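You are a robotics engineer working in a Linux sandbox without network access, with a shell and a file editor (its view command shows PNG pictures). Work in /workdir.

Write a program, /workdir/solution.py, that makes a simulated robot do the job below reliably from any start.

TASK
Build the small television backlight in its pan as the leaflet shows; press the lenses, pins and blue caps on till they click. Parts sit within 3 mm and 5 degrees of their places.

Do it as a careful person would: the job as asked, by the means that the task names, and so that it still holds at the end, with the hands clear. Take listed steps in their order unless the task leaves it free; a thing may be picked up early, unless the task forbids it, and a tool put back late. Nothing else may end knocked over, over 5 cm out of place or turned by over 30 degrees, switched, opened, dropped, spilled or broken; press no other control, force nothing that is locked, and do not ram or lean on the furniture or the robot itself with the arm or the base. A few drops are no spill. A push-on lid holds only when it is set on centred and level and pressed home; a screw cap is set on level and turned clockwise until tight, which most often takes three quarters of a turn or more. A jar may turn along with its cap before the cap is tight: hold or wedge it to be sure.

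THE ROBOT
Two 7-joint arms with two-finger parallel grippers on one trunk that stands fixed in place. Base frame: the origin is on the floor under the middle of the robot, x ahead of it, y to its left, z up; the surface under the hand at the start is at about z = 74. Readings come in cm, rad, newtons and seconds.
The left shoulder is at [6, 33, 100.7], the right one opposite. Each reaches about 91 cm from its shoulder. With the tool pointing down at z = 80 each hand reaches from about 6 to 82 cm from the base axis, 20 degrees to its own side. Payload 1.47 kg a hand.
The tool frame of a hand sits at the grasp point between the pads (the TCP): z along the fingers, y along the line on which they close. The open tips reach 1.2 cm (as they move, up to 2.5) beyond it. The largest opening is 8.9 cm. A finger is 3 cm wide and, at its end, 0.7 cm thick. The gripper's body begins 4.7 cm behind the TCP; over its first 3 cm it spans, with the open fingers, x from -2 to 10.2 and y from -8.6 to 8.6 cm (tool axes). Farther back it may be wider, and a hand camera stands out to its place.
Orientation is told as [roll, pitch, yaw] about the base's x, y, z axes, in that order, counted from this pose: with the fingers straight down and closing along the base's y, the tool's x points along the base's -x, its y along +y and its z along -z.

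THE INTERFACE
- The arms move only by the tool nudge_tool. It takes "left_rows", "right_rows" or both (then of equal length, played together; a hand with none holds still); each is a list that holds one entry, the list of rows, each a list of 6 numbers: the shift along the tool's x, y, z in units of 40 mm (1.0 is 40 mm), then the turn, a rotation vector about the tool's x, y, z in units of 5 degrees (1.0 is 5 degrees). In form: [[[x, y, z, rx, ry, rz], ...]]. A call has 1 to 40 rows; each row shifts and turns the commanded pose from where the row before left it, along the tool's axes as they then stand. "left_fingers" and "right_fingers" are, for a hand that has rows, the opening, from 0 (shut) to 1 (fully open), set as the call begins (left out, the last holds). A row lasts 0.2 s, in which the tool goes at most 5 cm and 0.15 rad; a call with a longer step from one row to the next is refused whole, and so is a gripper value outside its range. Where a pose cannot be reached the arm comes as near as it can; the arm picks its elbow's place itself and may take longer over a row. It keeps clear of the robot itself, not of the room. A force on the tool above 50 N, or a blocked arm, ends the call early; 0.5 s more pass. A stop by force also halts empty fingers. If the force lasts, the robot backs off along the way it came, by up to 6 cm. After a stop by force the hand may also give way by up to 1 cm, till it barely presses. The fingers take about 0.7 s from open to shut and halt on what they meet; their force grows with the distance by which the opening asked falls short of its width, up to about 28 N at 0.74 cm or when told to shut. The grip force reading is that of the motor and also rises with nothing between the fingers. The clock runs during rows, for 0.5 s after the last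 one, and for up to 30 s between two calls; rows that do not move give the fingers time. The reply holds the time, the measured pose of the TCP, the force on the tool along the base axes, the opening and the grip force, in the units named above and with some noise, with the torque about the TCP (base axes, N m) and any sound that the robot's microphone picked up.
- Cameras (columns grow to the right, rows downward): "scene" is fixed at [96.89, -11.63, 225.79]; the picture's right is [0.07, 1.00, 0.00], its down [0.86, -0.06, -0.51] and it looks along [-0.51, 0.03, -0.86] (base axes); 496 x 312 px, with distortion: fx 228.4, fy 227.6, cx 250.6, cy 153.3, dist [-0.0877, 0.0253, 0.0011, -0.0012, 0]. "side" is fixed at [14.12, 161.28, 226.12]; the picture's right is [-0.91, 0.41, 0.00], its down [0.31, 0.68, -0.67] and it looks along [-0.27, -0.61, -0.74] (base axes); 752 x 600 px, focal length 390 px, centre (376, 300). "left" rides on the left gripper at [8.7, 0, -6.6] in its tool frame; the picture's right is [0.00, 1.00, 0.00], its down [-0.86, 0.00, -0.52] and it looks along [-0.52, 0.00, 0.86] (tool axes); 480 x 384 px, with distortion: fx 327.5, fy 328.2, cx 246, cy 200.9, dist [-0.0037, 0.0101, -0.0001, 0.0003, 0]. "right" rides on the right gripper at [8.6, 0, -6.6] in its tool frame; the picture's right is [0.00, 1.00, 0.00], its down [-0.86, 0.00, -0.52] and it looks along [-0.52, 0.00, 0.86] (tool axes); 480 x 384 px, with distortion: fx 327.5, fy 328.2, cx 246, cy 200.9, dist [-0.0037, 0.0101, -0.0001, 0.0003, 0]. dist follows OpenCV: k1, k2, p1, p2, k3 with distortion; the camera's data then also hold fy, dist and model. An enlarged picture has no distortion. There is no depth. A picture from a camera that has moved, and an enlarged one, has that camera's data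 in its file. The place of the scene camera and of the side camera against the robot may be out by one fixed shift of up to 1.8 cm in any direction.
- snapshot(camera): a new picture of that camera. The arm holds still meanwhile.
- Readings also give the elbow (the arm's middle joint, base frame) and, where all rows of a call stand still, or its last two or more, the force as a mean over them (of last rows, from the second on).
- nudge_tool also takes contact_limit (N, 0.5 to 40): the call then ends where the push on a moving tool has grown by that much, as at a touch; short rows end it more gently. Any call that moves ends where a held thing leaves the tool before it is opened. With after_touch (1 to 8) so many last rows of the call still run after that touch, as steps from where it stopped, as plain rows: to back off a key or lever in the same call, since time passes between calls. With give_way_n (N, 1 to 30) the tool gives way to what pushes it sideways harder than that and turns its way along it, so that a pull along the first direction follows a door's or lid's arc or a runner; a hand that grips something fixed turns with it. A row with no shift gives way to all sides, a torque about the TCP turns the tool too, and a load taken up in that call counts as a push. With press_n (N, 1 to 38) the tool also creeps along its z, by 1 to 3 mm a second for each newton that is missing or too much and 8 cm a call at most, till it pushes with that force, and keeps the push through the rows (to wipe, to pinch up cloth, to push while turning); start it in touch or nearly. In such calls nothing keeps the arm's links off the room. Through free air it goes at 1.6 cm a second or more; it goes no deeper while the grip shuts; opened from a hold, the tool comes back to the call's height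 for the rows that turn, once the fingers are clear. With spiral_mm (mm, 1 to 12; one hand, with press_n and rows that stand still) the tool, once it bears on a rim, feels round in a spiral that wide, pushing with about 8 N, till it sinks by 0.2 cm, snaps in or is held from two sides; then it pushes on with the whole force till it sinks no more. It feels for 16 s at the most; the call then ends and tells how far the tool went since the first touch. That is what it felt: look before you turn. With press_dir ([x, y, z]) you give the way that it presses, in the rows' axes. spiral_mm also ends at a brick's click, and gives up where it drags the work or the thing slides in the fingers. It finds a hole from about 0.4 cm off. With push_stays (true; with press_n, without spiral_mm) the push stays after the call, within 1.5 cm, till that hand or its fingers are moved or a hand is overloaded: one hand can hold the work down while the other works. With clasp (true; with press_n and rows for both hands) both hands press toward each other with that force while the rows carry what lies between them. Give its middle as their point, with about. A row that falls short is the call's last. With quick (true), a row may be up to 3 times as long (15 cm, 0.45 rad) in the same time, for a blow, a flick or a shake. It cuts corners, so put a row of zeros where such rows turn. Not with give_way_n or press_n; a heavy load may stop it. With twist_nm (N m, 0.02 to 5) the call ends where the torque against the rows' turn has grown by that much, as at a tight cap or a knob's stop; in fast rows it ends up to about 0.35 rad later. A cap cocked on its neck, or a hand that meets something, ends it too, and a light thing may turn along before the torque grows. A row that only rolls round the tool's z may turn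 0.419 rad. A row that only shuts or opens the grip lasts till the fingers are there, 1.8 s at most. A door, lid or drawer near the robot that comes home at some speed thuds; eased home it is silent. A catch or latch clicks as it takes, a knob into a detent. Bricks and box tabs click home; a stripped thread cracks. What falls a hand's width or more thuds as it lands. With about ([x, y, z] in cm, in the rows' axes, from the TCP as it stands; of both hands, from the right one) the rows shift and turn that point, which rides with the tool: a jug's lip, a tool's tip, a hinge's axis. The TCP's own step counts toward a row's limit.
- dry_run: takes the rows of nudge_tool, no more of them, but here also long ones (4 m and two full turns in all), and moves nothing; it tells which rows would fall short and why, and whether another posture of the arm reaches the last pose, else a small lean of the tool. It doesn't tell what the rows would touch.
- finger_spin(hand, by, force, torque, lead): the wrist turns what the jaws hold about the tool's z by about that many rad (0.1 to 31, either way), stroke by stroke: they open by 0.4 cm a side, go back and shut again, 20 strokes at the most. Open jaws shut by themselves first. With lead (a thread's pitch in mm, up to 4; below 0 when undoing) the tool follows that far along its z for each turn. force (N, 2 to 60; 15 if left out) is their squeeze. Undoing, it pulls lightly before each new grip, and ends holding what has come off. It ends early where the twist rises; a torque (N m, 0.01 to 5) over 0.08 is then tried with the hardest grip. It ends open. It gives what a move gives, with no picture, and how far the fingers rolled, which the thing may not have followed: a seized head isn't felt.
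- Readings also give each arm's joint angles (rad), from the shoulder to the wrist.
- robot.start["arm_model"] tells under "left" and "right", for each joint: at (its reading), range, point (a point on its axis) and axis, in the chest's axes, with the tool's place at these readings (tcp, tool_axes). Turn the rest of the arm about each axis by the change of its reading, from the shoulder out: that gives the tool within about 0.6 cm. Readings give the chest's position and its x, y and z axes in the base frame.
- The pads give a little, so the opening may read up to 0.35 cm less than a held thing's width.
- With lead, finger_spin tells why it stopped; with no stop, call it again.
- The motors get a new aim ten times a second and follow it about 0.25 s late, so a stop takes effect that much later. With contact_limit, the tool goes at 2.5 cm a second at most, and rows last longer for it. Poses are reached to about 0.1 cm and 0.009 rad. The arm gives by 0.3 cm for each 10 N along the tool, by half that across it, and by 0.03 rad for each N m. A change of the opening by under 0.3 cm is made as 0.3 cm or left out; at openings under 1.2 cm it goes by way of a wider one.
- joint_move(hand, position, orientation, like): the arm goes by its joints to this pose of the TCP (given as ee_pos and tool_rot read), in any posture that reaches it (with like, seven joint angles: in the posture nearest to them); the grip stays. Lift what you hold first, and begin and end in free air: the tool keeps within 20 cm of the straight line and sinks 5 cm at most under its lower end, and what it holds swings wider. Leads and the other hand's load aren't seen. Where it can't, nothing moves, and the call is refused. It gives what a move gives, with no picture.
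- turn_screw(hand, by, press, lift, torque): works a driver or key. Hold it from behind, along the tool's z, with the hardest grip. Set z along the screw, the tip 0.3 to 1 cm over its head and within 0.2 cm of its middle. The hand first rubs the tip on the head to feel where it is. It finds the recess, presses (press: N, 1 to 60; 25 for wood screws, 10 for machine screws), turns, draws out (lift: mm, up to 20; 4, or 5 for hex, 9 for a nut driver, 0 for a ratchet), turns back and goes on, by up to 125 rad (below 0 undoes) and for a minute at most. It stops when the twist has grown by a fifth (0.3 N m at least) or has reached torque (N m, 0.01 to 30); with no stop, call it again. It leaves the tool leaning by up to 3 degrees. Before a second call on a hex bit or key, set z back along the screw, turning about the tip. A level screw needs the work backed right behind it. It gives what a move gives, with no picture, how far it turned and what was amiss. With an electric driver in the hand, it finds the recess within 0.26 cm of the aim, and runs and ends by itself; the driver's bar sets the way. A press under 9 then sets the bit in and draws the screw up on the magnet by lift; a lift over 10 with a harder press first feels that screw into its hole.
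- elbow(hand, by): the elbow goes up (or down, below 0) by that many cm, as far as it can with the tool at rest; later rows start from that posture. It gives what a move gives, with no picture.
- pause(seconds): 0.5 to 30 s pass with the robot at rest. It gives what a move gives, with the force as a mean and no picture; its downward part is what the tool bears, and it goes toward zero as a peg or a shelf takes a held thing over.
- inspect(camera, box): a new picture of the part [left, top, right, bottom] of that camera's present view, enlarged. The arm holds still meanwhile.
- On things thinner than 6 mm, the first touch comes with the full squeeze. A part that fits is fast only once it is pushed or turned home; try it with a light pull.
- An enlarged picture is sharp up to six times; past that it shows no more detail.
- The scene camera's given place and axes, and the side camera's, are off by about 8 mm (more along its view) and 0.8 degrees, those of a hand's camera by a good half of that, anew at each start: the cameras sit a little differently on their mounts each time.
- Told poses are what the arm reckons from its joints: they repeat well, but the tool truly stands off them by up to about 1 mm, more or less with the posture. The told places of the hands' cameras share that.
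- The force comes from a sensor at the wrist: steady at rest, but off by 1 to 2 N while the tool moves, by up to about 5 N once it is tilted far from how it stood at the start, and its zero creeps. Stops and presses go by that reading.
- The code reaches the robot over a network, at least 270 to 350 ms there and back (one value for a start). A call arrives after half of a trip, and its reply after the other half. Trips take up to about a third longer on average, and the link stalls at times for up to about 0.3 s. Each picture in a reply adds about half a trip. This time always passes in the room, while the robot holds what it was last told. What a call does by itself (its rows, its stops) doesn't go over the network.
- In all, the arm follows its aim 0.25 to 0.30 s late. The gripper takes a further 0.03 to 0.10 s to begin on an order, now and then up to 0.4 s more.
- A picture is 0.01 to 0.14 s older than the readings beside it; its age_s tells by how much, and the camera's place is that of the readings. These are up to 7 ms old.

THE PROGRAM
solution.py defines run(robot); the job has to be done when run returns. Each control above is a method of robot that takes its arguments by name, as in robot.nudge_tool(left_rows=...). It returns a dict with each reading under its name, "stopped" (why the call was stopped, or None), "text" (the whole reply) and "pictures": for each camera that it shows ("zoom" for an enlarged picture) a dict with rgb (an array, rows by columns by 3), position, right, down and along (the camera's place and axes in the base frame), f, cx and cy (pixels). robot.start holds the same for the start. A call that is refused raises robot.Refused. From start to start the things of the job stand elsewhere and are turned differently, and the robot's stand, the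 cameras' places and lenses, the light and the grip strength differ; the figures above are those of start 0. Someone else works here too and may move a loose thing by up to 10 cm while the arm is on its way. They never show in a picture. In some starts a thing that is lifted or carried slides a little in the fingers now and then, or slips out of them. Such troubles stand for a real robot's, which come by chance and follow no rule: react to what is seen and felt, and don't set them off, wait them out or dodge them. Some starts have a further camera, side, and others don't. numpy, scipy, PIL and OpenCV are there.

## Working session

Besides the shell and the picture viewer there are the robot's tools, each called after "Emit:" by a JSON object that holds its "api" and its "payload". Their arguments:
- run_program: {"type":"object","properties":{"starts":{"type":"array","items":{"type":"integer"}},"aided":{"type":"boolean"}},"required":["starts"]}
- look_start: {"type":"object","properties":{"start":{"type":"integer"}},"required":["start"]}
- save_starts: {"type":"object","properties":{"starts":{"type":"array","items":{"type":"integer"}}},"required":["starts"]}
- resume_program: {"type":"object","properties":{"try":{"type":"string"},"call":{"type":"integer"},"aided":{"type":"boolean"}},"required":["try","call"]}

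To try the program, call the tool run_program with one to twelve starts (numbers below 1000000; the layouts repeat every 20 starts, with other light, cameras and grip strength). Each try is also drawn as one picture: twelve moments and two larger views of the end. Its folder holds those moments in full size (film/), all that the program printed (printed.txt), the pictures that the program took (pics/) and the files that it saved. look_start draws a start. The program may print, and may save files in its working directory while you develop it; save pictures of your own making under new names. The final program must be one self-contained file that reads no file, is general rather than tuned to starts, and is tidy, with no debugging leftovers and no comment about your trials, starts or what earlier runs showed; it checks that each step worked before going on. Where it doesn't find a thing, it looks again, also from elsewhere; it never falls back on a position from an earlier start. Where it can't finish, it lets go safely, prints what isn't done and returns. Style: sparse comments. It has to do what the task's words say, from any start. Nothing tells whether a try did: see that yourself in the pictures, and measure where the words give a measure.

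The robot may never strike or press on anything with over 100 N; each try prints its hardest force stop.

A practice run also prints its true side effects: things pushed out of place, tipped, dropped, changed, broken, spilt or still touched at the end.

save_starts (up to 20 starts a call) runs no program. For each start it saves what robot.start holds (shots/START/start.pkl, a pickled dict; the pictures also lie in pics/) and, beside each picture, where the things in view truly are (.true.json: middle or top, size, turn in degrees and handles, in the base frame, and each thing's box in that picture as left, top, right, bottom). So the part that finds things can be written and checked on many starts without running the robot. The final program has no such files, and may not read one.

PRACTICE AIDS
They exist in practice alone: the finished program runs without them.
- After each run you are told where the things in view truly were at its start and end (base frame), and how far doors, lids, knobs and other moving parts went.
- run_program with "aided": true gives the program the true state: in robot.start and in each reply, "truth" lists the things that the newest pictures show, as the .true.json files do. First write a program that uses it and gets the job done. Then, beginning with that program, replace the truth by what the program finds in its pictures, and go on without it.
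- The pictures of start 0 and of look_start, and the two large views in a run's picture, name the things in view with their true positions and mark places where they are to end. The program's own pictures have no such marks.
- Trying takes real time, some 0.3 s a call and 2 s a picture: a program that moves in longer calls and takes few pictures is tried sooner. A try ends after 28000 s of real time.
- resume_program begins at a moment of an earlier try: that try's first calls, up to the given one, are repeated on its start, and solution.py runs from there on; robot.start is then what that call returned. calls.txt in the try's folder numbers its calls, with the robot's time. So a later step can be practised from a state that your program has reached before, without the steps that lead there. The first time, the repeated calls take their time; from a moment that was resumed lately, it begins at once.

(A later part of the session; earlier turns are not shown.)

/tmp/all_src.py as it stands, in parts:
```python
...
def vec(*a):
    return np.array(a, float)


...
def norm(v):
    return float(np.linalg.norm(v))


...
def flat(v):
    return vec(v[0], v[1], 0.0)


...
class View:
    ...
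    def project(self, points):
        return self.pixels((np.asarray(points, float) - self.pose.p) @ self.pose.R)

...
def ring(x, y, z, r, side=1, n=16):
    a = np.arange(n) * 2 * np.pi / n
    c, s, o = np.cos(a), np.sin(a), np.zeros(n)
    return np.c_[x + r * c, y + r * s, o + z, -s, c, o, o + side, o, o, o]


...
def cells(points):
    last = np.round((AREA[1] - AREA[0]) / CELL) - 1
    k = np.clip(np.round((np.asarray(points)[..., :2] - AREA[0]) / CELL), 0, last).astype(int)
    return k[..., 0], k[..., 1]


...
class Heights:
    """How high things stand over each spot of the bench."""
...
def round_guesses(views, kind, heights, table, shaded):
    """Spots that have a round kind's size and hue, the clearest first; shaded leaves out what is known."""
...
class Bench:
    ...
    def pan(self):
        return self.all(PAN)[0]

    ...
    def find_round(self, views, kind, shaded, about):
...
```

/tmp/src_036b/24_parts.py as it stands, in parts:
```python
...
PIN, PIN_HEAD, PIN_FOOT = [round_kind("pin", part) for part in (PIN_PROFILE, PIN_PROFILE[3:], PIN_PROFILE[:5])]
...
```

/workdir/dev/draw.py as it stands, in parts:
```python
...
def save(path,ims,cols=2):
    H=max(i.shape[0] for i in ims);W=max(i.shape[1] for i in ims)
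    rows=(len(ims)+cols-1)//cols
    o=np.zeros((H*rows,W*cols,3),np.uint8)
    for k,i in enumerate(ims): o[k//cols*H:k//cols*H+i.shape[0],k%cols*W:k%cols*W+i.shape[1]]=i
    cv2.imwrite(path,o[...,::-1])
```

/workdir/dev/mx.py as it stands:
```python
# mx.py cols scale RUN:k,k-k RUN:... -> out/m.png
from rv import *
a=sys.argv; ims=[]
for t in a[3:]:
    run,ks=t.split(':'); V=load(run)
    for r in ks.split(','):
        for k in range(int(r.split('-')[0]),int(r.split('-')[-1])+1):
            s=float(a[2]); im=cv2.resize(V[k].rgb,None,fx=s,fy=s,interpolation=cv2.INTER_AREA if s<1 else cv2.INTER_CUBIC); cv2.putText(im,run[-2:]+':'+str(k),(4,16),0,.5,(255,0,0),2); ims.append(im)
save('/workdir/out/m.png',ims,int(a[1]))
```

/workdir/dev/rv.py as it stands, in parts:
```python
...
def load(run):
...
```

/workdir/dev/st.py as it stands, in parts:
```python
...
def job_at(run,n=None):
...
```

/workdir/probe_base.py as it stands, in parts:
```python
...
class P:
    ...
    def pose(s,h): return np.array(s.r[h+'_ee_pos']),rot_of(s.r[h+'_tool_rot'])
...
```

```bash
cd /workdir && cat src/30_hand.py; cat dev/rv.py dev/st.py
```

```text
OPEN = 8.9


def tip_at(width):
    """How far the fingertips stand beyond the TCP at this opening."""
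    return -2.85 + np.sqrt(5.4 ** 2 - (width / 2 - 0.95) ** 2)


def hand_boxes(width):
    """The hand as boxes (low corner, high corner) in tool axes, the two finger plates first."""
    h, tip = width / 2, tip_at(width)
    halves = [((-1.5, h, tip - 4.0), (1.5, h + 0.76, tip)),
              ((-1.0, h, tip - 4.5), (1.0, h + 1.3, tip - 1.1)),
              ((-1.6, h, tip - 5.5), (1.6, h + 2.4, tip - 3.2)),
              ((-1.8, h, -5.5), (1.8, 5.5 + 0.35 * width, tip - 5.2))]
    boxes = [box for a, b in halves for box in ((a, b), ((a[0], -b[1], a[2]), (b[0], -a[1], b[2])))]
    boxes += [((-2.2, -6.0, -8.0), (2.2, 6.0, -4.7)), ((2.2, -4.6, -10.0), (10.4, 4.6, -4.7)),
              ((-4.0, -5.5, -24.0), (4.0, 5.5, -8.0))]
    return [(np.array(a, float), np.array(b, float)) for a, b in boxes]


@functools.lru_cache(None)
def hand_points(shut, wide):
    """Points on the hand while it closes from wide to shut: those near the fingertips, and the others."""
    boxes = hand_boxes(wide)
    tip = (tip_at(shut) + tip_at(wide)) / 2
    near = np.vstack([box_points(vec(-1.5, shut / 2 + 0.13, tip - 2.5), vec(1.5, wide / 2 + 0.76, tip), 0.22),
                      box_points(boxes[2][0] + (0, 0.76, 1.4), boxes[2][1], 0.3),
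                      box_points(vec(-0.4, wide / 2 + 0.76, tip - 1.1), vec(0.4, wide / 2 + 1.2, tip - 0.75), 0.3)])
    return np.vstack([near, near * vec(1, -1, 1)]), np.vstack([box_points(a, b, 1.1) for a, b in boxes[4:]])


def open_fingers():
    h, tip = 4.44, 1.27
    one = np.vstack([line((1.5, h + 0.753, tip - 1.7), (1.5, h + 0.753, tip - 0.4), -1, step=0.16),
                     line((1.4, h + 0.62, tip - 0.12), (1.4, h + 0.28, tip - 0.12), -1, step=0.06),
                     line((0.9, h + 0.046, tip - 0.12), (-0.9, h + 0.046, tip - 0.12), -1, step=0.18),
                     line((-1.45, h - 0.007, tip - 0.7), (-1.45, h - 0.007, tip - 2.8), -1, step=0.2)])
    return Shape(one, one * vec(1, -1, 1, 1, -1, 1, -1, 1, 1, 1))


def attitude(rot):
    """The (az, tilt, roll) that aim turns into these axes."""
    az, tilt, roll = Rotation.from_matrix(rot @ np.diag([1.0, -1.0, -1.0])).as_euler("ZYX", degrees=True)
    return vec(az, -tilt, roll)


class Setback(Exception):
    """A step didn't work; the part is taken up afresh."""


class Cramped(Setback):
    """The fingers can't get at the part as it lies."""


class Lost(Setback):
    """The part has to be looked for."""

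    def __init__(self, thing, why):
        super().__init__(why)
        self.thing = thing


class Arm:
    def __init__(self, robot, side):
        self.robot, self.side = robot, side
        self.sign = 1 if side == "left" else -1
        self.shoulder = vec(*robot.start["chest position"]) + robot.start["arm_model"][side]["point"][0]
        self.clicked = self.dropped = False
        self.read(robot.start)
        self.goal = self.at
        self.asked = OPEN
        self.lens = View(robot.start["pictures"][side])
        self.mount = self.at.inv() @ self.lens.told
        self.fix, self.calibrated = Pose(), False
        self.load = self.hold = self.grasp = self.origin = None
        self.unreached = []

    def read(self, reply):
        value = lambda name: np.array(reply[f"{self.side}_{name}"], float)
        rot = Rotation.from_euler("xyz", value("tool_rot")).as_matrix() @ np.diag([-1.0, 1.0, -1.0])
        self.at = Pose(value("ee_pos"), rot)
        self.width, self.force, self.joints = float(value("grip_width")), value("force"), value("joint angles")
        self.reply = reply
        self.dropped |= "left the tool" in (reply.get("stopped") or "")
        self.clicked |= any(row.startswith("heard") and ("snap" in row or "click" in row) for row in reply["text"].splitlines())

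    @property
    def eye(self):
        return self.mount @ self.fix

    def bearing(self, p):
        return heading(p - self.shoulder)

    def posture(self, p, rot):
        """For many tool poses, with the elbow up: the reach to spare, the wrist's place, its bend and its twist."""
        z, dot = rot[:, :, 2], lambda a, b: np.sum(a * b, axis=1, keepdims=True)
        hub = p - 24.68 * z
        fore = unit(hub - self.shoulder)
        for k in range(3):
            ahead = unit(fore - dot(fore, z) * z)
            d = hub - 7.6 * ahead - self.shoulder
            span = np.sqrt(dot(d, d))
            slack = 64.89 - span[:, 0] if k == 0 else slack
            along = np.clip((span ** 2 + 29.76 ** 2 - 35.12 ** 2) / (2 * span), -29.76, 29.76)
            fore = unit(d - along * d / span - np.sqrt(29.76 ** 2 - along ** 2) * unit(UP - d * d[:, 2:] / span ** 2))
        bend = np.degrees(np.arccos(np.clip(dot(fore, z)[:, 0], -1, 1)))
        twist = np.degrees(np.arctan2(dot(ahead, rot[:, :, 1]), dot(ahead, rot[:, :, 0]))[:, 0])
        return slack, self.shoulder + d, bend, twist

    def strain(self, p, rot):
        """How awkward each of these tool poses is; infinite where the arm can't take it."""
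        slack, _, bend, twist = self.posture(p, rot)
        cost = (twist / 110) ** 4 + 0.4 * np.maximum(4 - slack, 0) + 0.08 * np.maximum(22 - bend, 0)
        for pose in self.unreached:
            cost += 8 * np.exp(-np.linalg.norm(p - pose.p, axis=1) / 25 - np.linalg.norm(rot - pose.R, axis=(1, 2)) ** 2)
        return np.where((slack > 0.8) & (np.abs(twist) < 145), cost, np.inf)

    def clearance(self, heights, tool, shut, wide):
        """By how much the hand stands clear above everything at this pose."""
        near, far = hand_points(round(shut, 1), round(wide, 1))
        gap = heights.gap(tool(near))
        if gap < -2.5:
            return gap
        _, wrists, bend, _ = self.posture(tool.p[None], tool.R[None])
        if bend[0] < 35:
            wrists = np.vstack([wrists, tool((-7.6, 0, -24.68))])
        wrist = np.vstack(wrists[:, None] + disc(5.0, -5.5)[::151])
        return min(gap, heights.gap(tool(far), True) - 0.3, heights.gap(wrist, True) - 1.0)

    def play(self, poses, width=None, rest=0, **options):
        """Runs the tool through the poses, one a row; returns whether it got to the end."""
        if width is not None:
            self.asked = width
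            options[f"{self.side}_fingers"] = float(np.clip(width / OPEN, 0, 1))
        poses = list(poses) + [poses[-1] if poses else self.goal] * rest
        for k in range(0, len(poses), 40):
            part = poses[k:k + 40]
            steps = [a.inv() @ b for a, b in zip([self.goal] + part, part)]
            rows = [np.r_[step.p / 4, np.degrees(rotvec_of(step.R)) / 5].tolist() for step in steps]
            self.read(self.robot.nudge_tool(**{f"{self.side}_rows": [rows]}, **options))
            self.goal = part[-1]
            if self.reply["stopped"] or "press_n" in options or "out of reach" in self.reply["text"]:
                self.goal = self.at
                return False
        if norm(self.at.p - self.goal.p) > 0.3 and norm(self.force) < 3.5:
            self.goal = self.at
        return True

    def path(self, start, end, step=4.0, pivot=None):
        """Poses from start to end; the pivot (tool axes) goes straight and the wrist turns its safe way round."""
        pivot = vec(0, 0, 2.5) if pivot is None else pivot
        a, b = attitude(start.R), attitude(end.R)
        for angles, pose in ((a, start), (b, end)):
            bearing = self.bearing(pose.p)
            angles[0] = bearing + wrap(angles[0] - bearing)
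        p, q = start(pivot), end(pivot)
        n = int(max(1, np.ceil(norm(q - p) / step), np.ceil(np.abs(b - a).sum() / 7.5)))
        rots = [(t, aim(*(a + t * (b - a)))) for t in np.arange(1, n + 1) / n]
        return [Pose(p + t * (q - p) - rot @ pivot, rot) for t, rot in rots]

    def move(self, *poses, step=4.0, pivot=None, **options):
        ends = (self.goal,) + poses
        return self.play([p for a, b in zip(ends, poses) for p in self.path(a, b, step, pivot)], **options)

    def settle(self, pose, points, tolerance):
        """Takes out what the arm falls short of the pose by, as felt at these points of the tool."""
        point = points.mean(0)
        for gain in (0.9, 0.7, 0.5, 0.5):
            miss, twist = pose(point) - self.at(point), rotvec_of(pose.R @ self.at.R.T)
            misses = np.abs(pose(points) - self.at(points)).max(0)
            if norm(miss) > 1.0 or norm(misses[:2]) < tolerance and misses[2] < 0.15:
                break
            rot = turn(gain * twist) @ self.goal.R
            self.play([Pose(self.goal(point) + gain * miss - rot @ point, rot)])

    def lower(self, depth, step, limit, sway=0.0):
        """Goes down, circling by the sway, till the depth or a touch; returns whether it touched."""
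        n = max(1, int(np.ceil(depth / step)))
        start = self.goal
        rows = [start.shifted(rot_z(50 * k) @ EX * sway * min(1, k / 3, (n - k) / 3) - depth * k / n * UP) for k in range(1, n + 1)]
        return not self.play(rows, contact_limit=limit)

    @property
    def down(self):
        """The way to push for an upright force; its slant makes up for the one at which the arm gives."""
        return unit(-UP - 0.36 * unit(flat(self.at.p - self.shoulder)))

    def press(self, force, rows, poses=(), **options):
        self.play(poses, rest=rows, press_n=force, press_dir=(self.down @ self.goal.R).tolist(), **options)

    def circle(self, radius):
        """Circles ever wider under a light push, so that a peg and its hole find each other."""
        start = self.goal
        self.press(2.5, 2, [start.shifted(rot_z(60 * k) @ EX * radius * min(1, k / 14, (24 - k) / 3)) for k in range(1, 25)])

    def click(self):
        self.press(30, 5)
        print("      pressed", self.force, self.at.p)  # DEV
        self.press(1.5, 4)

    def rise(self, height, step=1.0):
        self.move(self.goal.shifted(height * UP), step=step)

    def grip(self, width):
        self.play([], width=width, rest=3 + int(abs(width - self.width) / 2.5))

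    def take(self, thing, grasp):
        self.load, self.hold, self.grasp = thing, self.at.inv() @ thing.pose, grasp
        self.origin, self.held_width, self.dropped = self.at, self.width, False

    def release(self, spare):
        self.load = None
        self.grip(self.width + spare)

    def check_load(self):
        if self.load and (self.dropped or self.width < min(self.held_width, self.grasp.width) - 0.45):
            thing, self.load = self.load, None
            thing.pose = self.at @ self.hold
            raise Lost(thing, "it slipped out of the fingers")

    def is_at(self, pose):
        return norm(self.at.p - pose.p) < 0.7 and norm(rotvec_of(self.at.R @ pose.R.T)) < 0.05

    def unwind(self, pose):
        """Goes to the pose by the joints, with the elbow up and the wrist untwisted."""
        bearing = self.bearing(pose.p)
        twist = wrap(attitude(pose.R)[0] - bearing)
        like = [-self.sign * np.radians(bearing), 0.2, 0.0, 2.0, 0.0, 0.8, self.sign * np.radians(twist)]
        rpy = Rotation.from_matrix(pose.R @ np.diag([-1.0, 1.0, -1.0])).as_euler("xyz")
        self.read(self.robot.joint_move(hand=self.side, position=pose.p.tolist(), orientation=rpy.tolist(),
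                                        like=[float(v) for v in like]))
        self.goal = self.at

    def picture(self, points=None, margin=0.0):
        """A new view, enlarged about the points if there are any."""
        if points is None:
            pic = self.robot.snapshot(camera=self.side)["pictures"][self.side]
        else:
            lens = self.lens
            q = (self.at @ self.eye).inv()(np.reshape(points, (-1, 3)))
            uv, pad = lens.pixels(q), margin * lens.f[0] / max(q[:, 2].min(), 5)
            size = lens.size * np.clip(np.max((np.ptp(uv, axis=0) + 2 * pad) / lens.size), 1 / 6, 1)
            low = np.clip((uv.min(0) + uv.max(0) - size) / 2, 0, lens.size - size)
            box = [int(round(v)) for v in (*low, *(low + size))]
            pic = self.robot.inspect(camera=self.side, box=box)["pictures"]["zoom"]
        view = View(pic, self.fix)
        view.tool = view.told @ self.mount.inv()
        self.mask(view)
        return view

    def mask(self, view):
        view.hidden[:] = 0
        for low, high in hand_boxes(self.width)[:8]:
            view.cover((view.pose @ self.eye.inv())(box_points(low - 0.02, high + 0.02, 9.0)))

    def calibrate(self, views):
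        """Finds how the camera truly sits from the outline of the open fingers in these views."""
        fingers = open_fingers()
        for view in views:
            view.hidden[:] = 0
        scene = lambda x: [(v, (self.mount @ Pose().stepped(x)).inv(), fingers) for v in views[:4]]
        x, traces = align(scene, [0.35, 0.35, 0.7, 0.008, 0.008, 0.008], (1.8, 0.4, 0.15, 0.1), 3000)
        score = support(traces)[0]
        if score > 0.55:
            self.fix, self.calibrated = Pose().stepped(x), True
        for view in views:
            view.pose = view.told @ self.fix
            self.mask(view)

    def facing(self, point, az, tilt, distance, low=0.0):
        """The tool pose from which the camera sees the point at this distance, low degrees under its middle."""
        rot = aim(az, tilt)
        ray = self.eye.R @ vec(0, np.sin(np.radians(low)), np.cos(np.radians(low)))
        return Pose(point - rot @ (self.eye.p + distance * ray), rot)
# helpers to replay a run's pictures: V=load('015'); V[k] is the View of picture k
import sys,glob,pickle,json,gzip; sys.path.insert(0,'/workdir/dev')
from shapefit import *
def load(run):
    d=glob.glob(f'/workdir/runs/{run}*')[0]
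    fs=[f for f in sorted(glob.glob(d+'/pics/*.png'),key=lambda f:int(f.split('/')[-1].split('_')[0])) if '/000_' not in f]
    class L(dict):
        def __missing__(s,k):
            _,side,pose,tool,f,c,dist,width=[c for c in cams if c[0]==k][0][:8]
            last=[c for c in cams if c[1]==side][-1]; P=Pose(*tool)@Pose(*last[3]).inv()@Pose(*last[2]); pose=(P.p,P.R); R=pose[1]
            v=View(dict(rgb=cv2.imread(fs[k-1-skip])[...,::-1],f=f[0],fy=f[1],cx=c[0]+.5,cy=c[1]+.5,dist=dist,position=pose[0],right=R[:,0],down=R[:,1],along=R[:,2]))
            v.tool=Pose(*tool); v.width=width; v.side=side
            for low,high in hand_boxes(width)[:8]: v.cover(v.tool(box_points(low-.02,high+.02,9.0)))
            s[k]=v; return v
    cams=pickle.load(open(d+'/cams.pkl','rb')); skip=cams[-1][0]-len(fs)
    o=L(); o.dir=d; o.n=cams[-1][0]; return o
def sheet(run,ks,cols=3,scale=1.0,out='/workdir/out/m.png'):
    V=load(run); ims=[]
    for k in ks:
        im=cv2.resize(V[k].rgb,None,fx=scale,fy=scale,interpolation=cv2.INTER_AREA if scale<1 else cv2.INTER_CUBIC); cv2.putText(im,str(k),(4,16),0,.55,(255,0,0),2); ims.append(im)
    save(out,ims,cols)
if __name__=='__main__':
    a=sys.argv; ks=[]
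    for t in a[4:]: ks+=list(range(int(t.split('-')[0]),int(t.split('-')[-1])+1))
    sheet(a[1],ks,int(a[2]),float(a[3]))
from shapefit import *
import gzip,glob,time
class R: Refused=KeyError
def job_at(run,n=None):
    d=glob.glob(f'/workdir/runs/{run}*')[0]
    f=d+f'/state_{n}.pkl' if n else max(glob.glob(d+'/state_*.pkl'),key=lambda f:int(f.split('_')[-1][:-4]))
    s=pickle.load(gzip.open(f)); r=R(); r.start=s['start']; J=Job(r); b=J.bench
    K={k.name:k for k in list(COUNTS)+[BLOCK]}
    b.table,b.bare,b.covered,g=s['maps']; b.level[:]=b.table; b.ground=np.where(g>b.table+.2,g,b.table).astype(np.float32)
    for name,pose,seat,tries,missed in s['things']:
        t=Thing(K[name],Pose(*pose)); t.seat=seat and Pose(*seat); b.things.append(t)
    return J
def desc(t,P):
    if not P: return 'NONE'
    c,arm,gr=P; at=attitude((t.pose@gr.pose).R)
    return f'{arm.side[0]} {c:.1f} {gr.use} az{at[0]:.0f} t{at[1]:.0f} r{at[2]:.0f} w{gr.wide:.1f}'
```

```bash
cd /workdir/dev && cat > /tmp/a.py <<'E'
from rv import *
V=load('039_start142'); p=vec(77.8,.2,74.5); ims=[]
for k in list(range(1,11))+list(range(131,158)):
    v=V[k]; uv=v.project(p[None])[0]
    if 20<uv[0]<460 and 20<uv[1]<364:
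        print(k,v.pose.p.round(1),uv.round())
        x,y=uv.astype(int); im=cv2.resize(np.pad(v.rgb,((40,40),(40,40),(0,0)))[y:y+80,x:x+80],None,fx=3,fy=3,interpolation=cv2.INTER_CUBIC); cv2.putText(im,str(k),(4,16),0,.5,(255,0,0),2); ims.append(im)
save('/workdir/out/m.png',ims,6)
E
OMP_NUM_THREADS=1 PYTHONPATH=. python3 /tmp/a.py; grep -n "pic\b" ../runs/039_start148/printed.txt | tail -70 | head -5; python3 - <<'E'
import pickle
print(len(pickle.load(open('/workdir/runs/039_start148/cams.pkl','rb'))))
E
grep -n -A4 "reflector: it slipped" ../runs/039_start148/printed.txt
```

```text
324:         (pic 104 call 414)
325:         (pic 105 call 416)
326:         (pic 106 call 418)
329:         (pic 107 call 420)
330:         (pic 108 call 422)
173
355:reflector: it slipped out of the fingers
356-         (pic 114 call 451)
357-         (pic 115 call 453)
358-         (pic 116 call 455)
359-   search reflector []Traceback (most recent call last):
  File "/tmp/a.py", line 1, in <module>
    from rv import *
  File "/workdir/dev/rv.py", line 3, in <module>
    from shapefit import *
  File "/workdir/dev/shapefit.py", line 2, in <module>
    from data import *; from draw import *
                        ^^^^^^^^^^^^^^^^^^
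  File "/workdir/dev/draw.py", line 1, in <module>
    import numpy as np, cv2
ModuleNotFoundError: No module named 'cv2'
```

View /workdir/out/m.png

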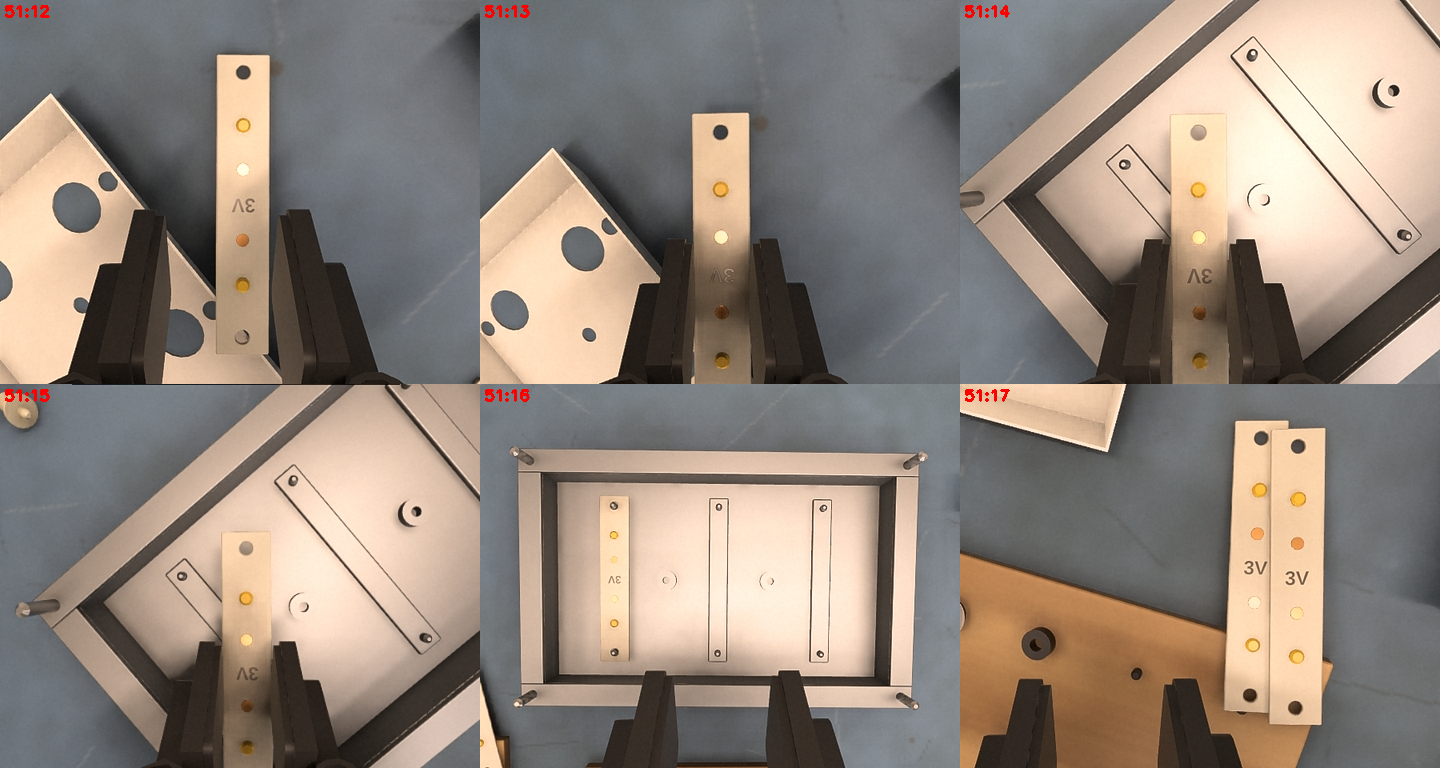

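```bash
cd /workdir/dev && cp /tmp/a.py a.py && OMP_NUM_THREADS=1 python3 a.py && cp ../out/m.png ../out/m1.png && python3 mx.py 3 1.0 039_start148:113-118
```

```text
4 [ 75.9   5.6 105.6] [303. 177.]
5 [ 75.9 -12.  105.2] [116. 178.]
134 [ 76.    6.1 106.2] [306. 180.]
135 [ 76.  -12.3 106.1] [117. 179.]
145 [ 62.9  18.1 106. ] [433.  44.]
146 [ 84.   18.  106.1] [430. 263.]
147 [ 83.   -3.3 106. ] [211. 252.]
148 [ 63.1  -3.2 106.1] [211.  44.]
```

View /workdir/out/m1.png

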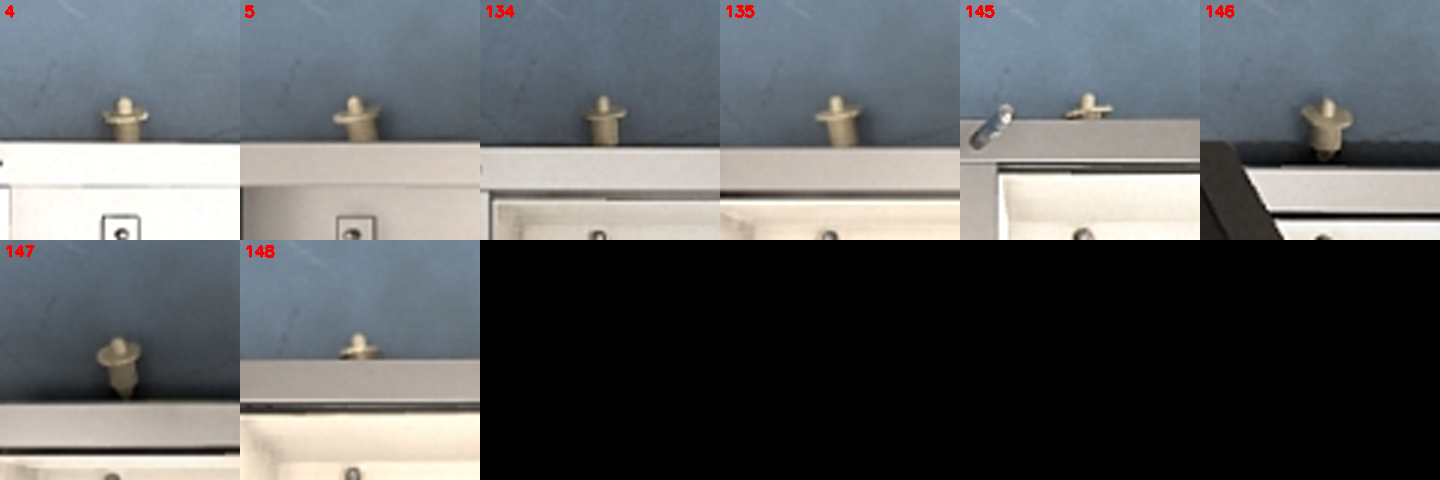

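View /workdir/out/m.png

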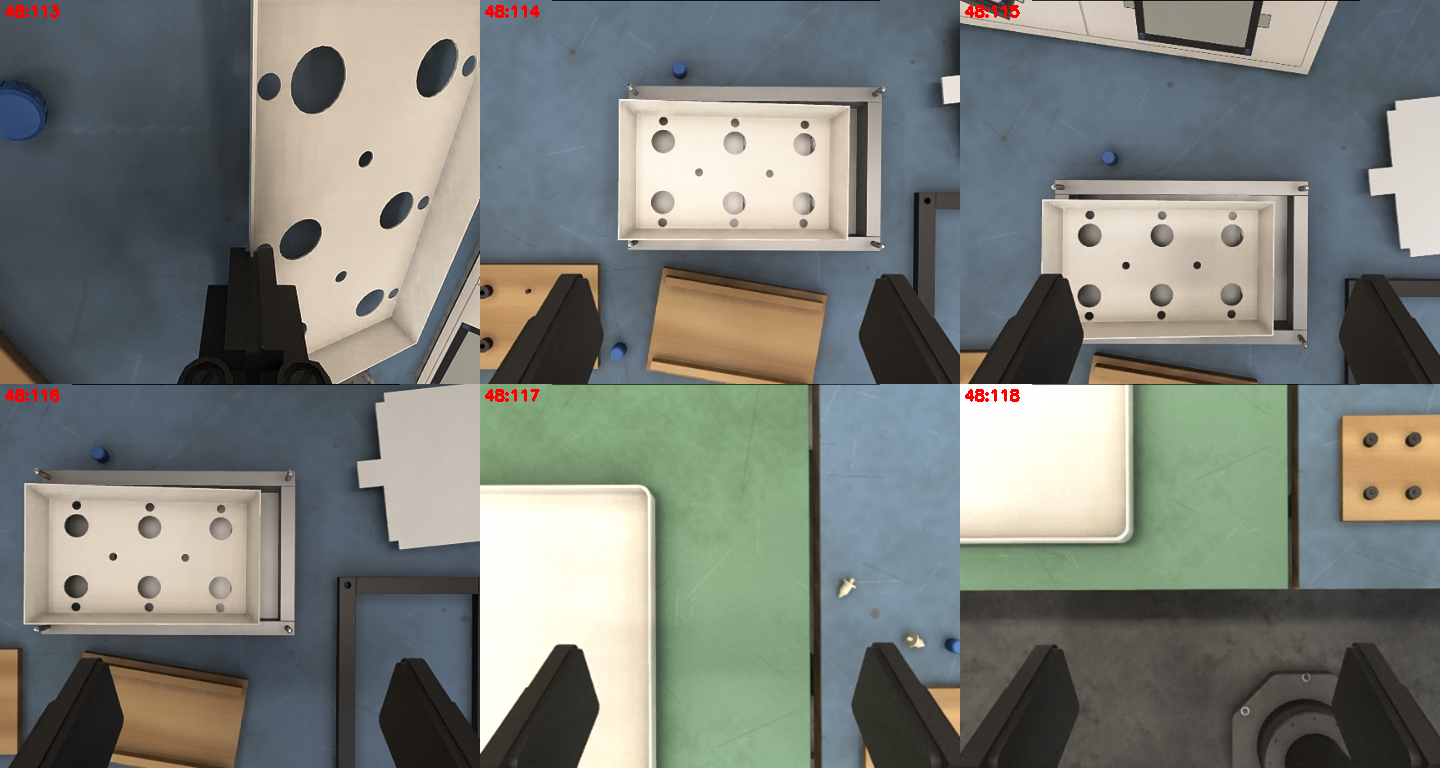

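```bash
cd /workdir/dev && cat > a.py <<'E'
from rv import *; from st import *
V=load('039_start142'); p=vec(77.8,.2,74.5); J=job_at('039_start142',519); b=J.bench
known,strange=b.known,b.ground>b.level
r=cells(p+ring(0,0,0,1.6)[:,:3]); print(known[r].mean(),strange[r].mean(), b.pan.pose.p)
H=Heights(b.level,b.things)
for ks in (range(131,141),range(131,158)):
  views=[V[k] for k in ks]
  for sh in (True,False):
    t=time.time(); G=round_guesses(views,PIN,H,b.table,sh)
    G=sorted(G,key=lambda g:-g.score)
    print(sh,len(G),[(i,g.p.round(1),round(g.score,2),views.index(g.view)+131) for i,g in enumerate(G) if norm(flat(g.p-p))<2], [round(g.score,2) for g in G[:24]])
    F=b.find_round(views,PIN,sh,None); print([(f(PIN.middle).round(1),round(f.score,2)) for f in sorted(F,key=lambda f:-f.score)[:4]],[(f(PIN.middle).round(1),round(f.score,2)) for f in F if norm(flat(f.p-p))<2],time.time()-t)
E
OMP_NUM_THREADS=1 python3 a.py; cat ../src/24_parts.py | sed -n 1,124p
```

```text
FLOOR, BED, SOCKET, RIM, POST_TOP = 0.3, 0.55, 0.8, 2.7, 4.7
BEDS = (-6.4, 0.0, 6.4)
LEDS = [(u, v) for u in BEDS for v in (-2.7, 2.7)]
PEGS = [(u, v) for u in BEDS for v in (-4.5, 4.5)]
SOCKETS = [(-3.2, 0.0), (3.2, 0.0)]
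POSTS = [(u, v) for u in (-10.6, 10.6) for v in (-6.6, 6.6)]
STANDS = [(u, v) for u in (-10.0, -6.0, -2.0) for v in (-2.5, 2.5)]


def slab(a, b, z, x=0.0, y=0.0):
    """Points that cover a level oblong."""
    u, v = np.meshgrid(np.linspace(-a, a, int(a / 0.035) + 2), np.linspace(-b, b, int(b / 0.035) + 2))
    return np.c_[u.ravel() + x, v.ravel() + y, np.zeros(u.size) + z]


@functools.lru_cache(None)
def disc(r, z, x=0.0, y=0.0):
    points = slab(r, r, z)
    return points[np.hypot(points[:, 0], points[:, 1]) <= r] + (x, y, 0)


def border(a, b, width, z):
    points = slab(a, b, z)
    return points[(np.abs(points[:, 0]) >= a - width) | (np.abs(points[:, 1]) >= b - width)]


def spun(profile):
    heights = np.arange(profile[0][1], profile[-1][1] + 0.01, 0.06)
    radii = np.interp(heights, [z + 1e-4 * k for k, (_, z) in enumerate(profile)], [r for r, _ in profile])
    return np.vstack([disc(r + 0.02, z) for r, z in zip(radii, heights)])


def walls(corners, low, high):
    """The outline that upright walls show; what they bound lies to the left of the way round the corners."""
    rows = []
    for a, b in zip(corners, corners[1:] + corners[:1]):
        out = unit(np.cross(vec(*b, 0) - vec(*a, 0), UP))
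        rows += [line((*a, high), (*b, high), 0, -out), line((*a, low), (*b, low), 0, out)]
    return np.vstack(rows)


class Kind:
    """A kind of thing: its edges, points that cover it, and the height at which it is searched for."""

    def __init__(self, name, shape, solid, level=0.0, period=180):
        self.name, self.shape, self.solid, self.level, self.period = name, shape, np.vstack(solid), level, period
        self.hull = box_points(self.solid.min(0) * vec(1, 1, 0) + min(0, self.solid[:, 2].min()) * UP, self.solid.max(0), 99)
        self.middle = self.hull.mean(0)
        self.round = isinstance(shape, Revolved)
        rows = shape.rows[:, :3]
        rows = rows if self.round else np.vstack([rows, self.solid[::max(7, len(self.solid) // 300)]])
        self.underside = rows if self.round else rows * vec(1, 1, 0)
        self.outside = np.vstack([rows, self.underside])


def round_kind(name, profile, plain=False):
    return Kind(name, Revolved(profile, plain), [spun(profile)], profile[-1][1] / 2)


def reflector_solid():
    points = slab(9.87, 5.87, 0)
    inside = np.minimum(9.87 - np.abs(points[:, 0]), 5.87 - np.abs(points[:, 1]))
    points[:, 2] = np.clip(2.0 - 2.05 * inside, 0.1, 1.78)
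    return points


def diffuser_outline():
    half = [(-10.3, -7.12), (10.3, -7.12), (10.3, -6.3), (11.12, -6.3), (11.12, -1.22), (13.32, -1.22),
            (13.32, 1.22), (11.12, 1.22), (11.12, 6.3), (10.3, 6.3)]
    return half + [(-x, -y) for x, y in half]


RIM_EDGES = np.vstack([loop(oblong(11.27, 7.27), RIM - 0.01), loop(oblong(10.01, 6.01), RIM - 0.01, -1)])
BED_EDGES = np.vstack([loop(oblong(0.51, 5.0, u), BED - 0.01) for u in BEDS]
                      + [ring(u, v, SOCKET, 0.21, -1, 8) for u, v in SOCKETS])
PAN = Kind("pan", Shape(RIM_EDGES, BED_EDGES),
           [slab(10, 6, FLOOR), border(11.3, 7.3, 1.3, RIM)] + [slab(0.5, 5.0, BED, u) for u in BEDS]
           + [disc(0.6, SOCKET, *p) for p in SOCKETS] + [disc(0.18, 1.1, *p) for p in PEGS]
           + [disc(0.27, POST_TOP, *p) for p in POSTS], RIM)
STRIP = Kind("strip", Shape(loop(oblong(5.096, 0.896), 0.16, step=0.25),
                            *[ring(u, 0, 0.16, 0.23, -1, 8) for u in (-4.5, 4.5)],
                            *[ring(u, 0, 0.17, 0.21, 0, 8) for u in (-1.2, 1.2)],
                            *[ring(u, 0, 0.2, 0.245, 0, 8) for u in (-2.7, 2.7)]),
             [slab(5.1, 0.9, 0.16), disc(0.25, 0.3, -2.7), disc(0.25, 0.3, 2.7)], 0.8)
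REFLECTOR = Kind("reflector", Shape(loop(oblong(9.87, 5.87), 1.77),
                                    *[ring(u, v, 0.11, 1.01, 0, 20) for u, v in LEDS],
                                    *[ring(u, v, 0.11, 0.35, -1, 8) for u, v in PEGS],
                                    *[ring(u, v, 0.11, 0.31, -1, 8) for u, v in SOCKETS]),
                 [reflector_solid()], 1.77)
DIFFUSER = Kind("diffuser", Shape(loop(diffuser_outline(), 0.15, step=0.25)),
                [slab(11.1, 6.3, 0.2), slab(10.3, 7.1, 0.2), slab(13.3, 1.2, 0.2)], 2.15)
BLOCK = Kind("block under the diffuser", DIFFUSER.shape, [slab(9.5, 5.5, 0.0)])
FRAME = Kind("frame", Shape(walls(oblong(11.4, 7.4), 0.01, 0.88), walls(oblong(9.8, 5.8)[::-1], 0.01, 0.88),
                            *[ring(u, v, 0.88, 0.3, -1, 10) for u, v in POSTS]), [border(11.4, 7.4, 1.6, 0.9)], 0.87)
BOARD = Kind("peg board", Shape(loop(oblong(12.46, 4.97), 0.78), *[ring(2.0, v, 1.1, 0.65, -1, 12) for v in (-2.5, 2.5)],
                                *[ring(u, v, 0.96, 0.2, -1, 5) for u in (6.0, 10.0) for v in (-2.5, 2.5)]),
             [slab(12.5, 5, 0.8)] + [disc(0.65, 1.4, *p) for p in STANDS + [(2.0, -2.5), (2.0, 2.5)]]
             + [disc(0.2, 1.5, u, v) for u in (6.0, 10.0) for v in (-2.5, 2.5)], 0.8, 360)
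REST = Kind("strip rest", Shape(loop(oblong(7.96, 4.96), 0.72), *[loop(oblong(7.46, 0.36, 0, v), 1.52) for v in (-4.0, 4.0)]),
            [slab(8, 5, 0.8)] + [slab(7.5, 0.37, 1.6, 0, v) for v in (-4.0, 4.0)], 0.8)
CORNERS = [(u, v) for u in (-1, 1) for v in (-1, 1)]
CREASES = {PAN: [loop(oblong(10, 6), FLOOR), loop(oblong(11.27, 7.27), 0)]
           + [ring(u, v, z, 0.58) for u, v in SOCKETS for z in (FLOOR, SOCKET)]
           + [ring(u, v, z, 0.24, n=6) for u, v in POSTS for z in np.arange(RIM, POST_TOP + 0.1, 0.25)]
           + [line((10 * u, 6 * v, FLOOR), (10 * u, 6 * v, RIM)) for u, v in CORNERS],
           REFLECTOR: [loop(oblong(8.94, 4.94), 0.1), loop(oblong(9.05, 5.05), 0.0)]
           + [line((8.94 * u, 4.94 * v, 0.1), (9.87 * u, 5.87 * v, 1.78)) for u, v in CORNERS]}
LENS_PROFILE = [(0.88, 0.0), (0.88, 0.6), (0.72, 0.79)]
LENS = Kind("lens", Clear(LENS_PROFILE, [(0.88, 0.6, 0), (0.88, 0.0, 0), (0.38, 0.03, 1), (0.29, 0.23, 1)],
                          [(0.88, 0.6, 0), (0.88, 0.0, 0), (0.48, 0.85, 1), (0.32, 0.1, 1)]), [spun(LENS_PROFILE)], 0.4)
CAP = round_kind("cap", [(0.65, 0.0), (0.65, 1.08), (0.54, 1.19)], plain=True)
PIN_PROFILE = [(0.096, -0.48), (0.2, -0.33), (0.2, 0.0), (0.7, 0.0), (0.7, 0.13), (0.42, 0.13), (0.42, 1.07),
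               (0.39, 1.07), (0.07, 1.72)]
PIN, PIN_HEAD, PIN_FOOT = [round_kind("pin", part) for part in (PIN_PROFILE, PIN_PROFILE[3:], PIN_PROFILE[:5])]
STRIP_FRONT = Shape(STRIP.shape.rows * vec(1, 1, 1, 1, 1, 1, 0, 1, 1, 1))
STRIP_BACK = Shape(STRIP_FRONT.rows[:-32])
OVERTURN = Pose(0.16 * UP, rot_x(180))


def exposed(kind, rot):
    """What shows of a part: an upright pin hangs in a gap by its flange."""
    if kind is PIN and abs(rot[2, 2]) > 0.97:
        return PIN_HEAD if rot[2, 2] > 0 else PIN_FOOT
    return kindTraceback (most recent call last):
  File "/workdir/dev/a.py", line 2, in <module>
    V=load('039_start142'); p=vec(77.8,.2,74.5); J=job_at('039_start142',519); b=J.bench
  File "/workdir/dev/data.py", line 4, in load
    d=glob.glob(f'/workdir/runs/01[012]_start{start}')[0]
      ~~~~~~~~~~~~~~~~~~~~~~~~~~~~~~~~~~~~~~~~~~~~~~~~^^^
IndexError: list index out of range
```

```bash
cd /workdir/dev && sed -i 's/^from rv import \*; from st import \*/from st import *; from rv import */' a.py && OMP_NUM_THREADS=1 python3 a.py
```

```text
1.0 0.0 [69.726 -5.96  74.   ]
True 25 [] [0.38, 0.37, 0.36, 0.36, 0.36, 0.35, 0.34, 0.28, 0.28, 0.23, 0.21, 0.21, 0.21, 0.2, 0.2, 0.2, 0.18, 0.18, 0.16, 0.16, 0.15, 0.15, 0.14, 0.14]
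[(array([ 58.4, -19.7,  74.6]), np.float64(0.33)), (array([ 68. , -56.6,  74.8]), np.float64(0.24)), (array([ 48.9, -19.5,  74.3]), np.float64(0.21)), (array([60.7,  7.2, 73.3]), np.float64(0.2))] [] 3.2061939239501953
False 40 [] [0.38, 0.37, 0.36, 0.36, 0.35, 0.35, 0.34, 0.31, 0.31, 0.28, 0.28, 0.28, 0.27, 0.25, 0.23, 0.21, 0.21, 0.21, 0.21, 0.2, 0.2, 0.18, 0.18, 0.17]
[(array([75.6,  5.2, 77.3]), 0.5), (array([ 74.4, -14.4,  75.4]), 0.48), (array([73.4,  5.2, 77.3]), 0.48), (array([74.4,  2.8, 75.4]), 0.48)] [] 11.701473712921143
True 65 [] [0.46, 0.43, 0.42, 0.39, 0.38, 0.37, 0.36, 0.36, 0.36, 0.35, 0.31, 0.28, 0.28, 0.28, 0.23, 0.23, 0.23, 0.22, 0.21, 0.21, 0.21, 0.21, 0.21, 0.21]
[(array([ 90.7, -20.7,  74.7]), np.float64(0.44)), (array([ 58.1, -19.1,  75. ]), np.float64(0.33)), (array([ 58.7, -19.5,  73.7]), np.float64(0.31)), (array([ 49.4, -19. ,  75.2]), np.float64(0.3))] [] 11.189069747924805
False 97 [(44, array([78.2,  0.3, 74.6]), 0.2, 147)] [0.54, 0.46, 0.43, 0.42, 0.42, 0.39, 0.38, 0.37, 0.36, 0.36, 0.35, 0.35, 0.31, 0.31, 0.31, 0.31, 0.31, 0.29, 0.28, 0.28, 0.28, 0.28, 0.27, 0.26]
[(array([ 74.4, -14.4,  75.4]), 0.49), (array([74.4,  2.6, 75.4]), 0.48), (array([75.4,  5.2, 77.3]), 0.47), (array([ 76.3, -15.6,  76. ]), np.float64(0.4))] [] 13.872254371643066
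```

```bash
cd /workdir/dev && cat t_bench.py t_search.py | head -60; cat ed.py; cat shapefit.py | head -20
```

```text
from shapefit import *
import time,sys
g=globals()
for s in map(int,sys.argv[1:]):
    V,T=survey(s,g); V=[v for v in V if v.tag=='survey']; t0=time.time()
    B=Bench(74.04); tm=[]
    for k in COUNTS:
        t0=time.time()
        if k is LENS: B.chart(V)
        B.find(V,k); tm.append(round(time.time()-t0,1))
    B.chart(V)
    print(s,tm,'missing',{k.name:B.missing(k) for k in COUNTS if B.missing(k)},[round(float(t.pose.score),2) for t in B.all(STRIP)],[round(float(t.pose.p[2]),2) for t in B.all(LENS)[:2]],flush=True)
    pickle.dump(([(t.kind.name,t.pose.p,t.pose.R) for t in B.things],B.ground,B.bare,B.covered),open(f'/tmp/bench{s}.pkl','wb'))
# offline nearby search for lost round parts
from t_round import *
from st import job_at
import re,gzip
def searches(pattern,kind):
    out=[]
    for d in sorted(glob.glob('/workdir/runs/'+pattern)):
        try: M=pickle.load(open(d+'/measured.pkl','rb'))
        except Exception: continue
        L=open(d+'/printed.txt').read().split('\n')
        for i,l in enumerate(L):
            if l.startswith(kind+': it slipped'):
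                j=next((j for j in range(i,len(L)) if 'search '+kind in L[j]),None)
                c=j and next((int(x.split()[2]) for x in L[j:] if x.startswith('## checkpoint')),None)
                if not c: continue
                ks=[int(re.search(r'pic (\d+)',x).group(1)) for x in L[i:j] if '(pic ' in x][:3]
                s=pickle.load(gzip.open(d+f'/state_{c}.pkl')); V=load(d.split('/')[-1])
                about=np.mean([V[k].at_height(V[k].c,74) for k in ks],0)+vec(1,0,4)
                last=max(n for n,t in enumerate(s['things']) if t[0]==kind) if '[]' not in L[j] else None
                known=[Pose(*t[1]).p for n,t in enumerate(s['things']) if t[0]==kind and n!=last]
                cand=[m[4] for m in M if m[0]==kind and m[4] and m[1][0]>ks[0] and all(norm(flat(np.array(m[4][0])-p))>1.2 for p in known)
                      and not any(n==kind and norm(flat(p[0]-m[4][0]))<.6 for n,p in m[5]) and norm(flat(np.array(m[4][0])-about))<13]
                if d.endswith('027_start63') and ks[0]==99: cand=[([68.8,13.2,74.8],30,0)]
                if cand: out.append(dict(run=d.split('/')[-1],ks=ks,c=c,last=last,about=about,t=cand[0]))
    return out
def one(s):
    G['print']=lambda *a,**k:None; G['CLEAR']=len(sys.argv)<4
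    J=job_at(s['run'],s['c']); b=J.bench; V=load(s['run']); K=KINDS[kind]
    if s['last'] is not None: b.things.pop(s['last'])
    views=[V[k] for k in s['ks']]; t0=time.time()
    F=sorted(b.candidates(views,K,s['about']) if hasattr(b,'candidates') else b.find_round(views,K,True,s['about'])+b.find_round(views,K,False,s['about']),key=lambda p:-p.score)
    F=[p for p in distinct(F,.9) if p.score+.005*distance(p,s['about'])>.45]
    e=[norm(flat(p(K.middle)-s['t'][0])) for p in F]; r=next((i for i,x in enumerate(e) if x<1.2),-1)
    return r,'%s %s z%.1f t%d d%.0f rank %d err %.1f | %s %.0fs'%(s['run'][:3]+s['run'][-2:],s['ks'][0],s['t'][0][2],s['t'][1],norm(flat(s['about']-s['t'][0])),r,e[r] if r>=0 else 9,' '.join('%.2f%s'%(p.score,'*'*(i==r)) for i,p in enumerate(F[:6])),time.time()-t0)
if __name__=='__main__':
    kind=sys.argv[1]; S=searches(sys.argv[2] if len(sys.argv)>2 else '02[57]*',kind)
    with mp.Pool(2) as p: R=p.map(one,S,1)
    for r in R: print(r[1])
    print(len(R),[sum(r[0]==k for r in R) for k in (0,1,2,3,-1)])
def sub(f,a,b):
    import glob
    f=glob.glob('/workdir/src/%s*.py'%f)[0] if f[0].isdigit() else '/workdir/'+f
    s=open(f).read(); assert s.count(a)==1,(f,s.count(a),a); open(f,'w').write(s.replace(a,b))
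def cut(f,a,b,new):
    """replaces from a up to (not including) b; b None = end of file"""
    import glob
    f=glob.glob('/workdir/src/%s*.py'%f)[0] if f[0].isdigit() else '/workdir/'+f
    s=open(f).read(); assert s.count(a)==1,(f,s.count(a),a); i=s.index(a); j=len(s) if b is None else s.index(b,i+1); open(f,'w').write(s[:i]+new+s[j:])
import sys; sys.path.insert(0,'/workdir/dev')
from data import *; from draw import *
globals().update(src())
np.set_printoptions(precision=3,suppress=True,linewidth=190)
def shapefit(groups, make, p0, sp, reaches=(0.3,0.15,0.08,0.08), verbose=True):
    """groups: list of dict(views, pose, pspread, fspread); make(p)->rows (same count for all p). Joint Gauss-Newton."""
    p=np.array(p0,float); sp=np.array(sp,float); n=len(p)
    for g in groups: g.setdefault('x',np.zeros(12))
    for reach in reaches:
        H=np.diag(1/np.maximum(sp,1e-6)**2); b=-H@(p-p0); back=[]
        rows=make(p); dP=[(make(p+1e-4*np.eye(n)[j])[:,:3]-rows[:,:3])/1e-4 for j in range(n)]
        for g in groups:
            sg=np.maximum(np.r_[g['ps'],g['fs']],1e-6)
            rel=lambda v,x:(v.told@g.get('fix',Pose()).stepped(x[6:])).inv()@g['pose'].stepped(x[:6])
            Js=[];rs=[];ws=[]
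            for v in g['views']:
                sh=Shape(np.c_[rows]); R=rel(v,g['x'])
                idx=np.flatnonzero(np.sum((R.inv().p-rows[:,:3])*rows[:,7:],1)>=0)
                q=R(rows[idx,:3]); idx=idx[v.holds(v.pixels(q),2)&(q[:,2]>2)]
                t=Trace(v,R,sh,reach)
```

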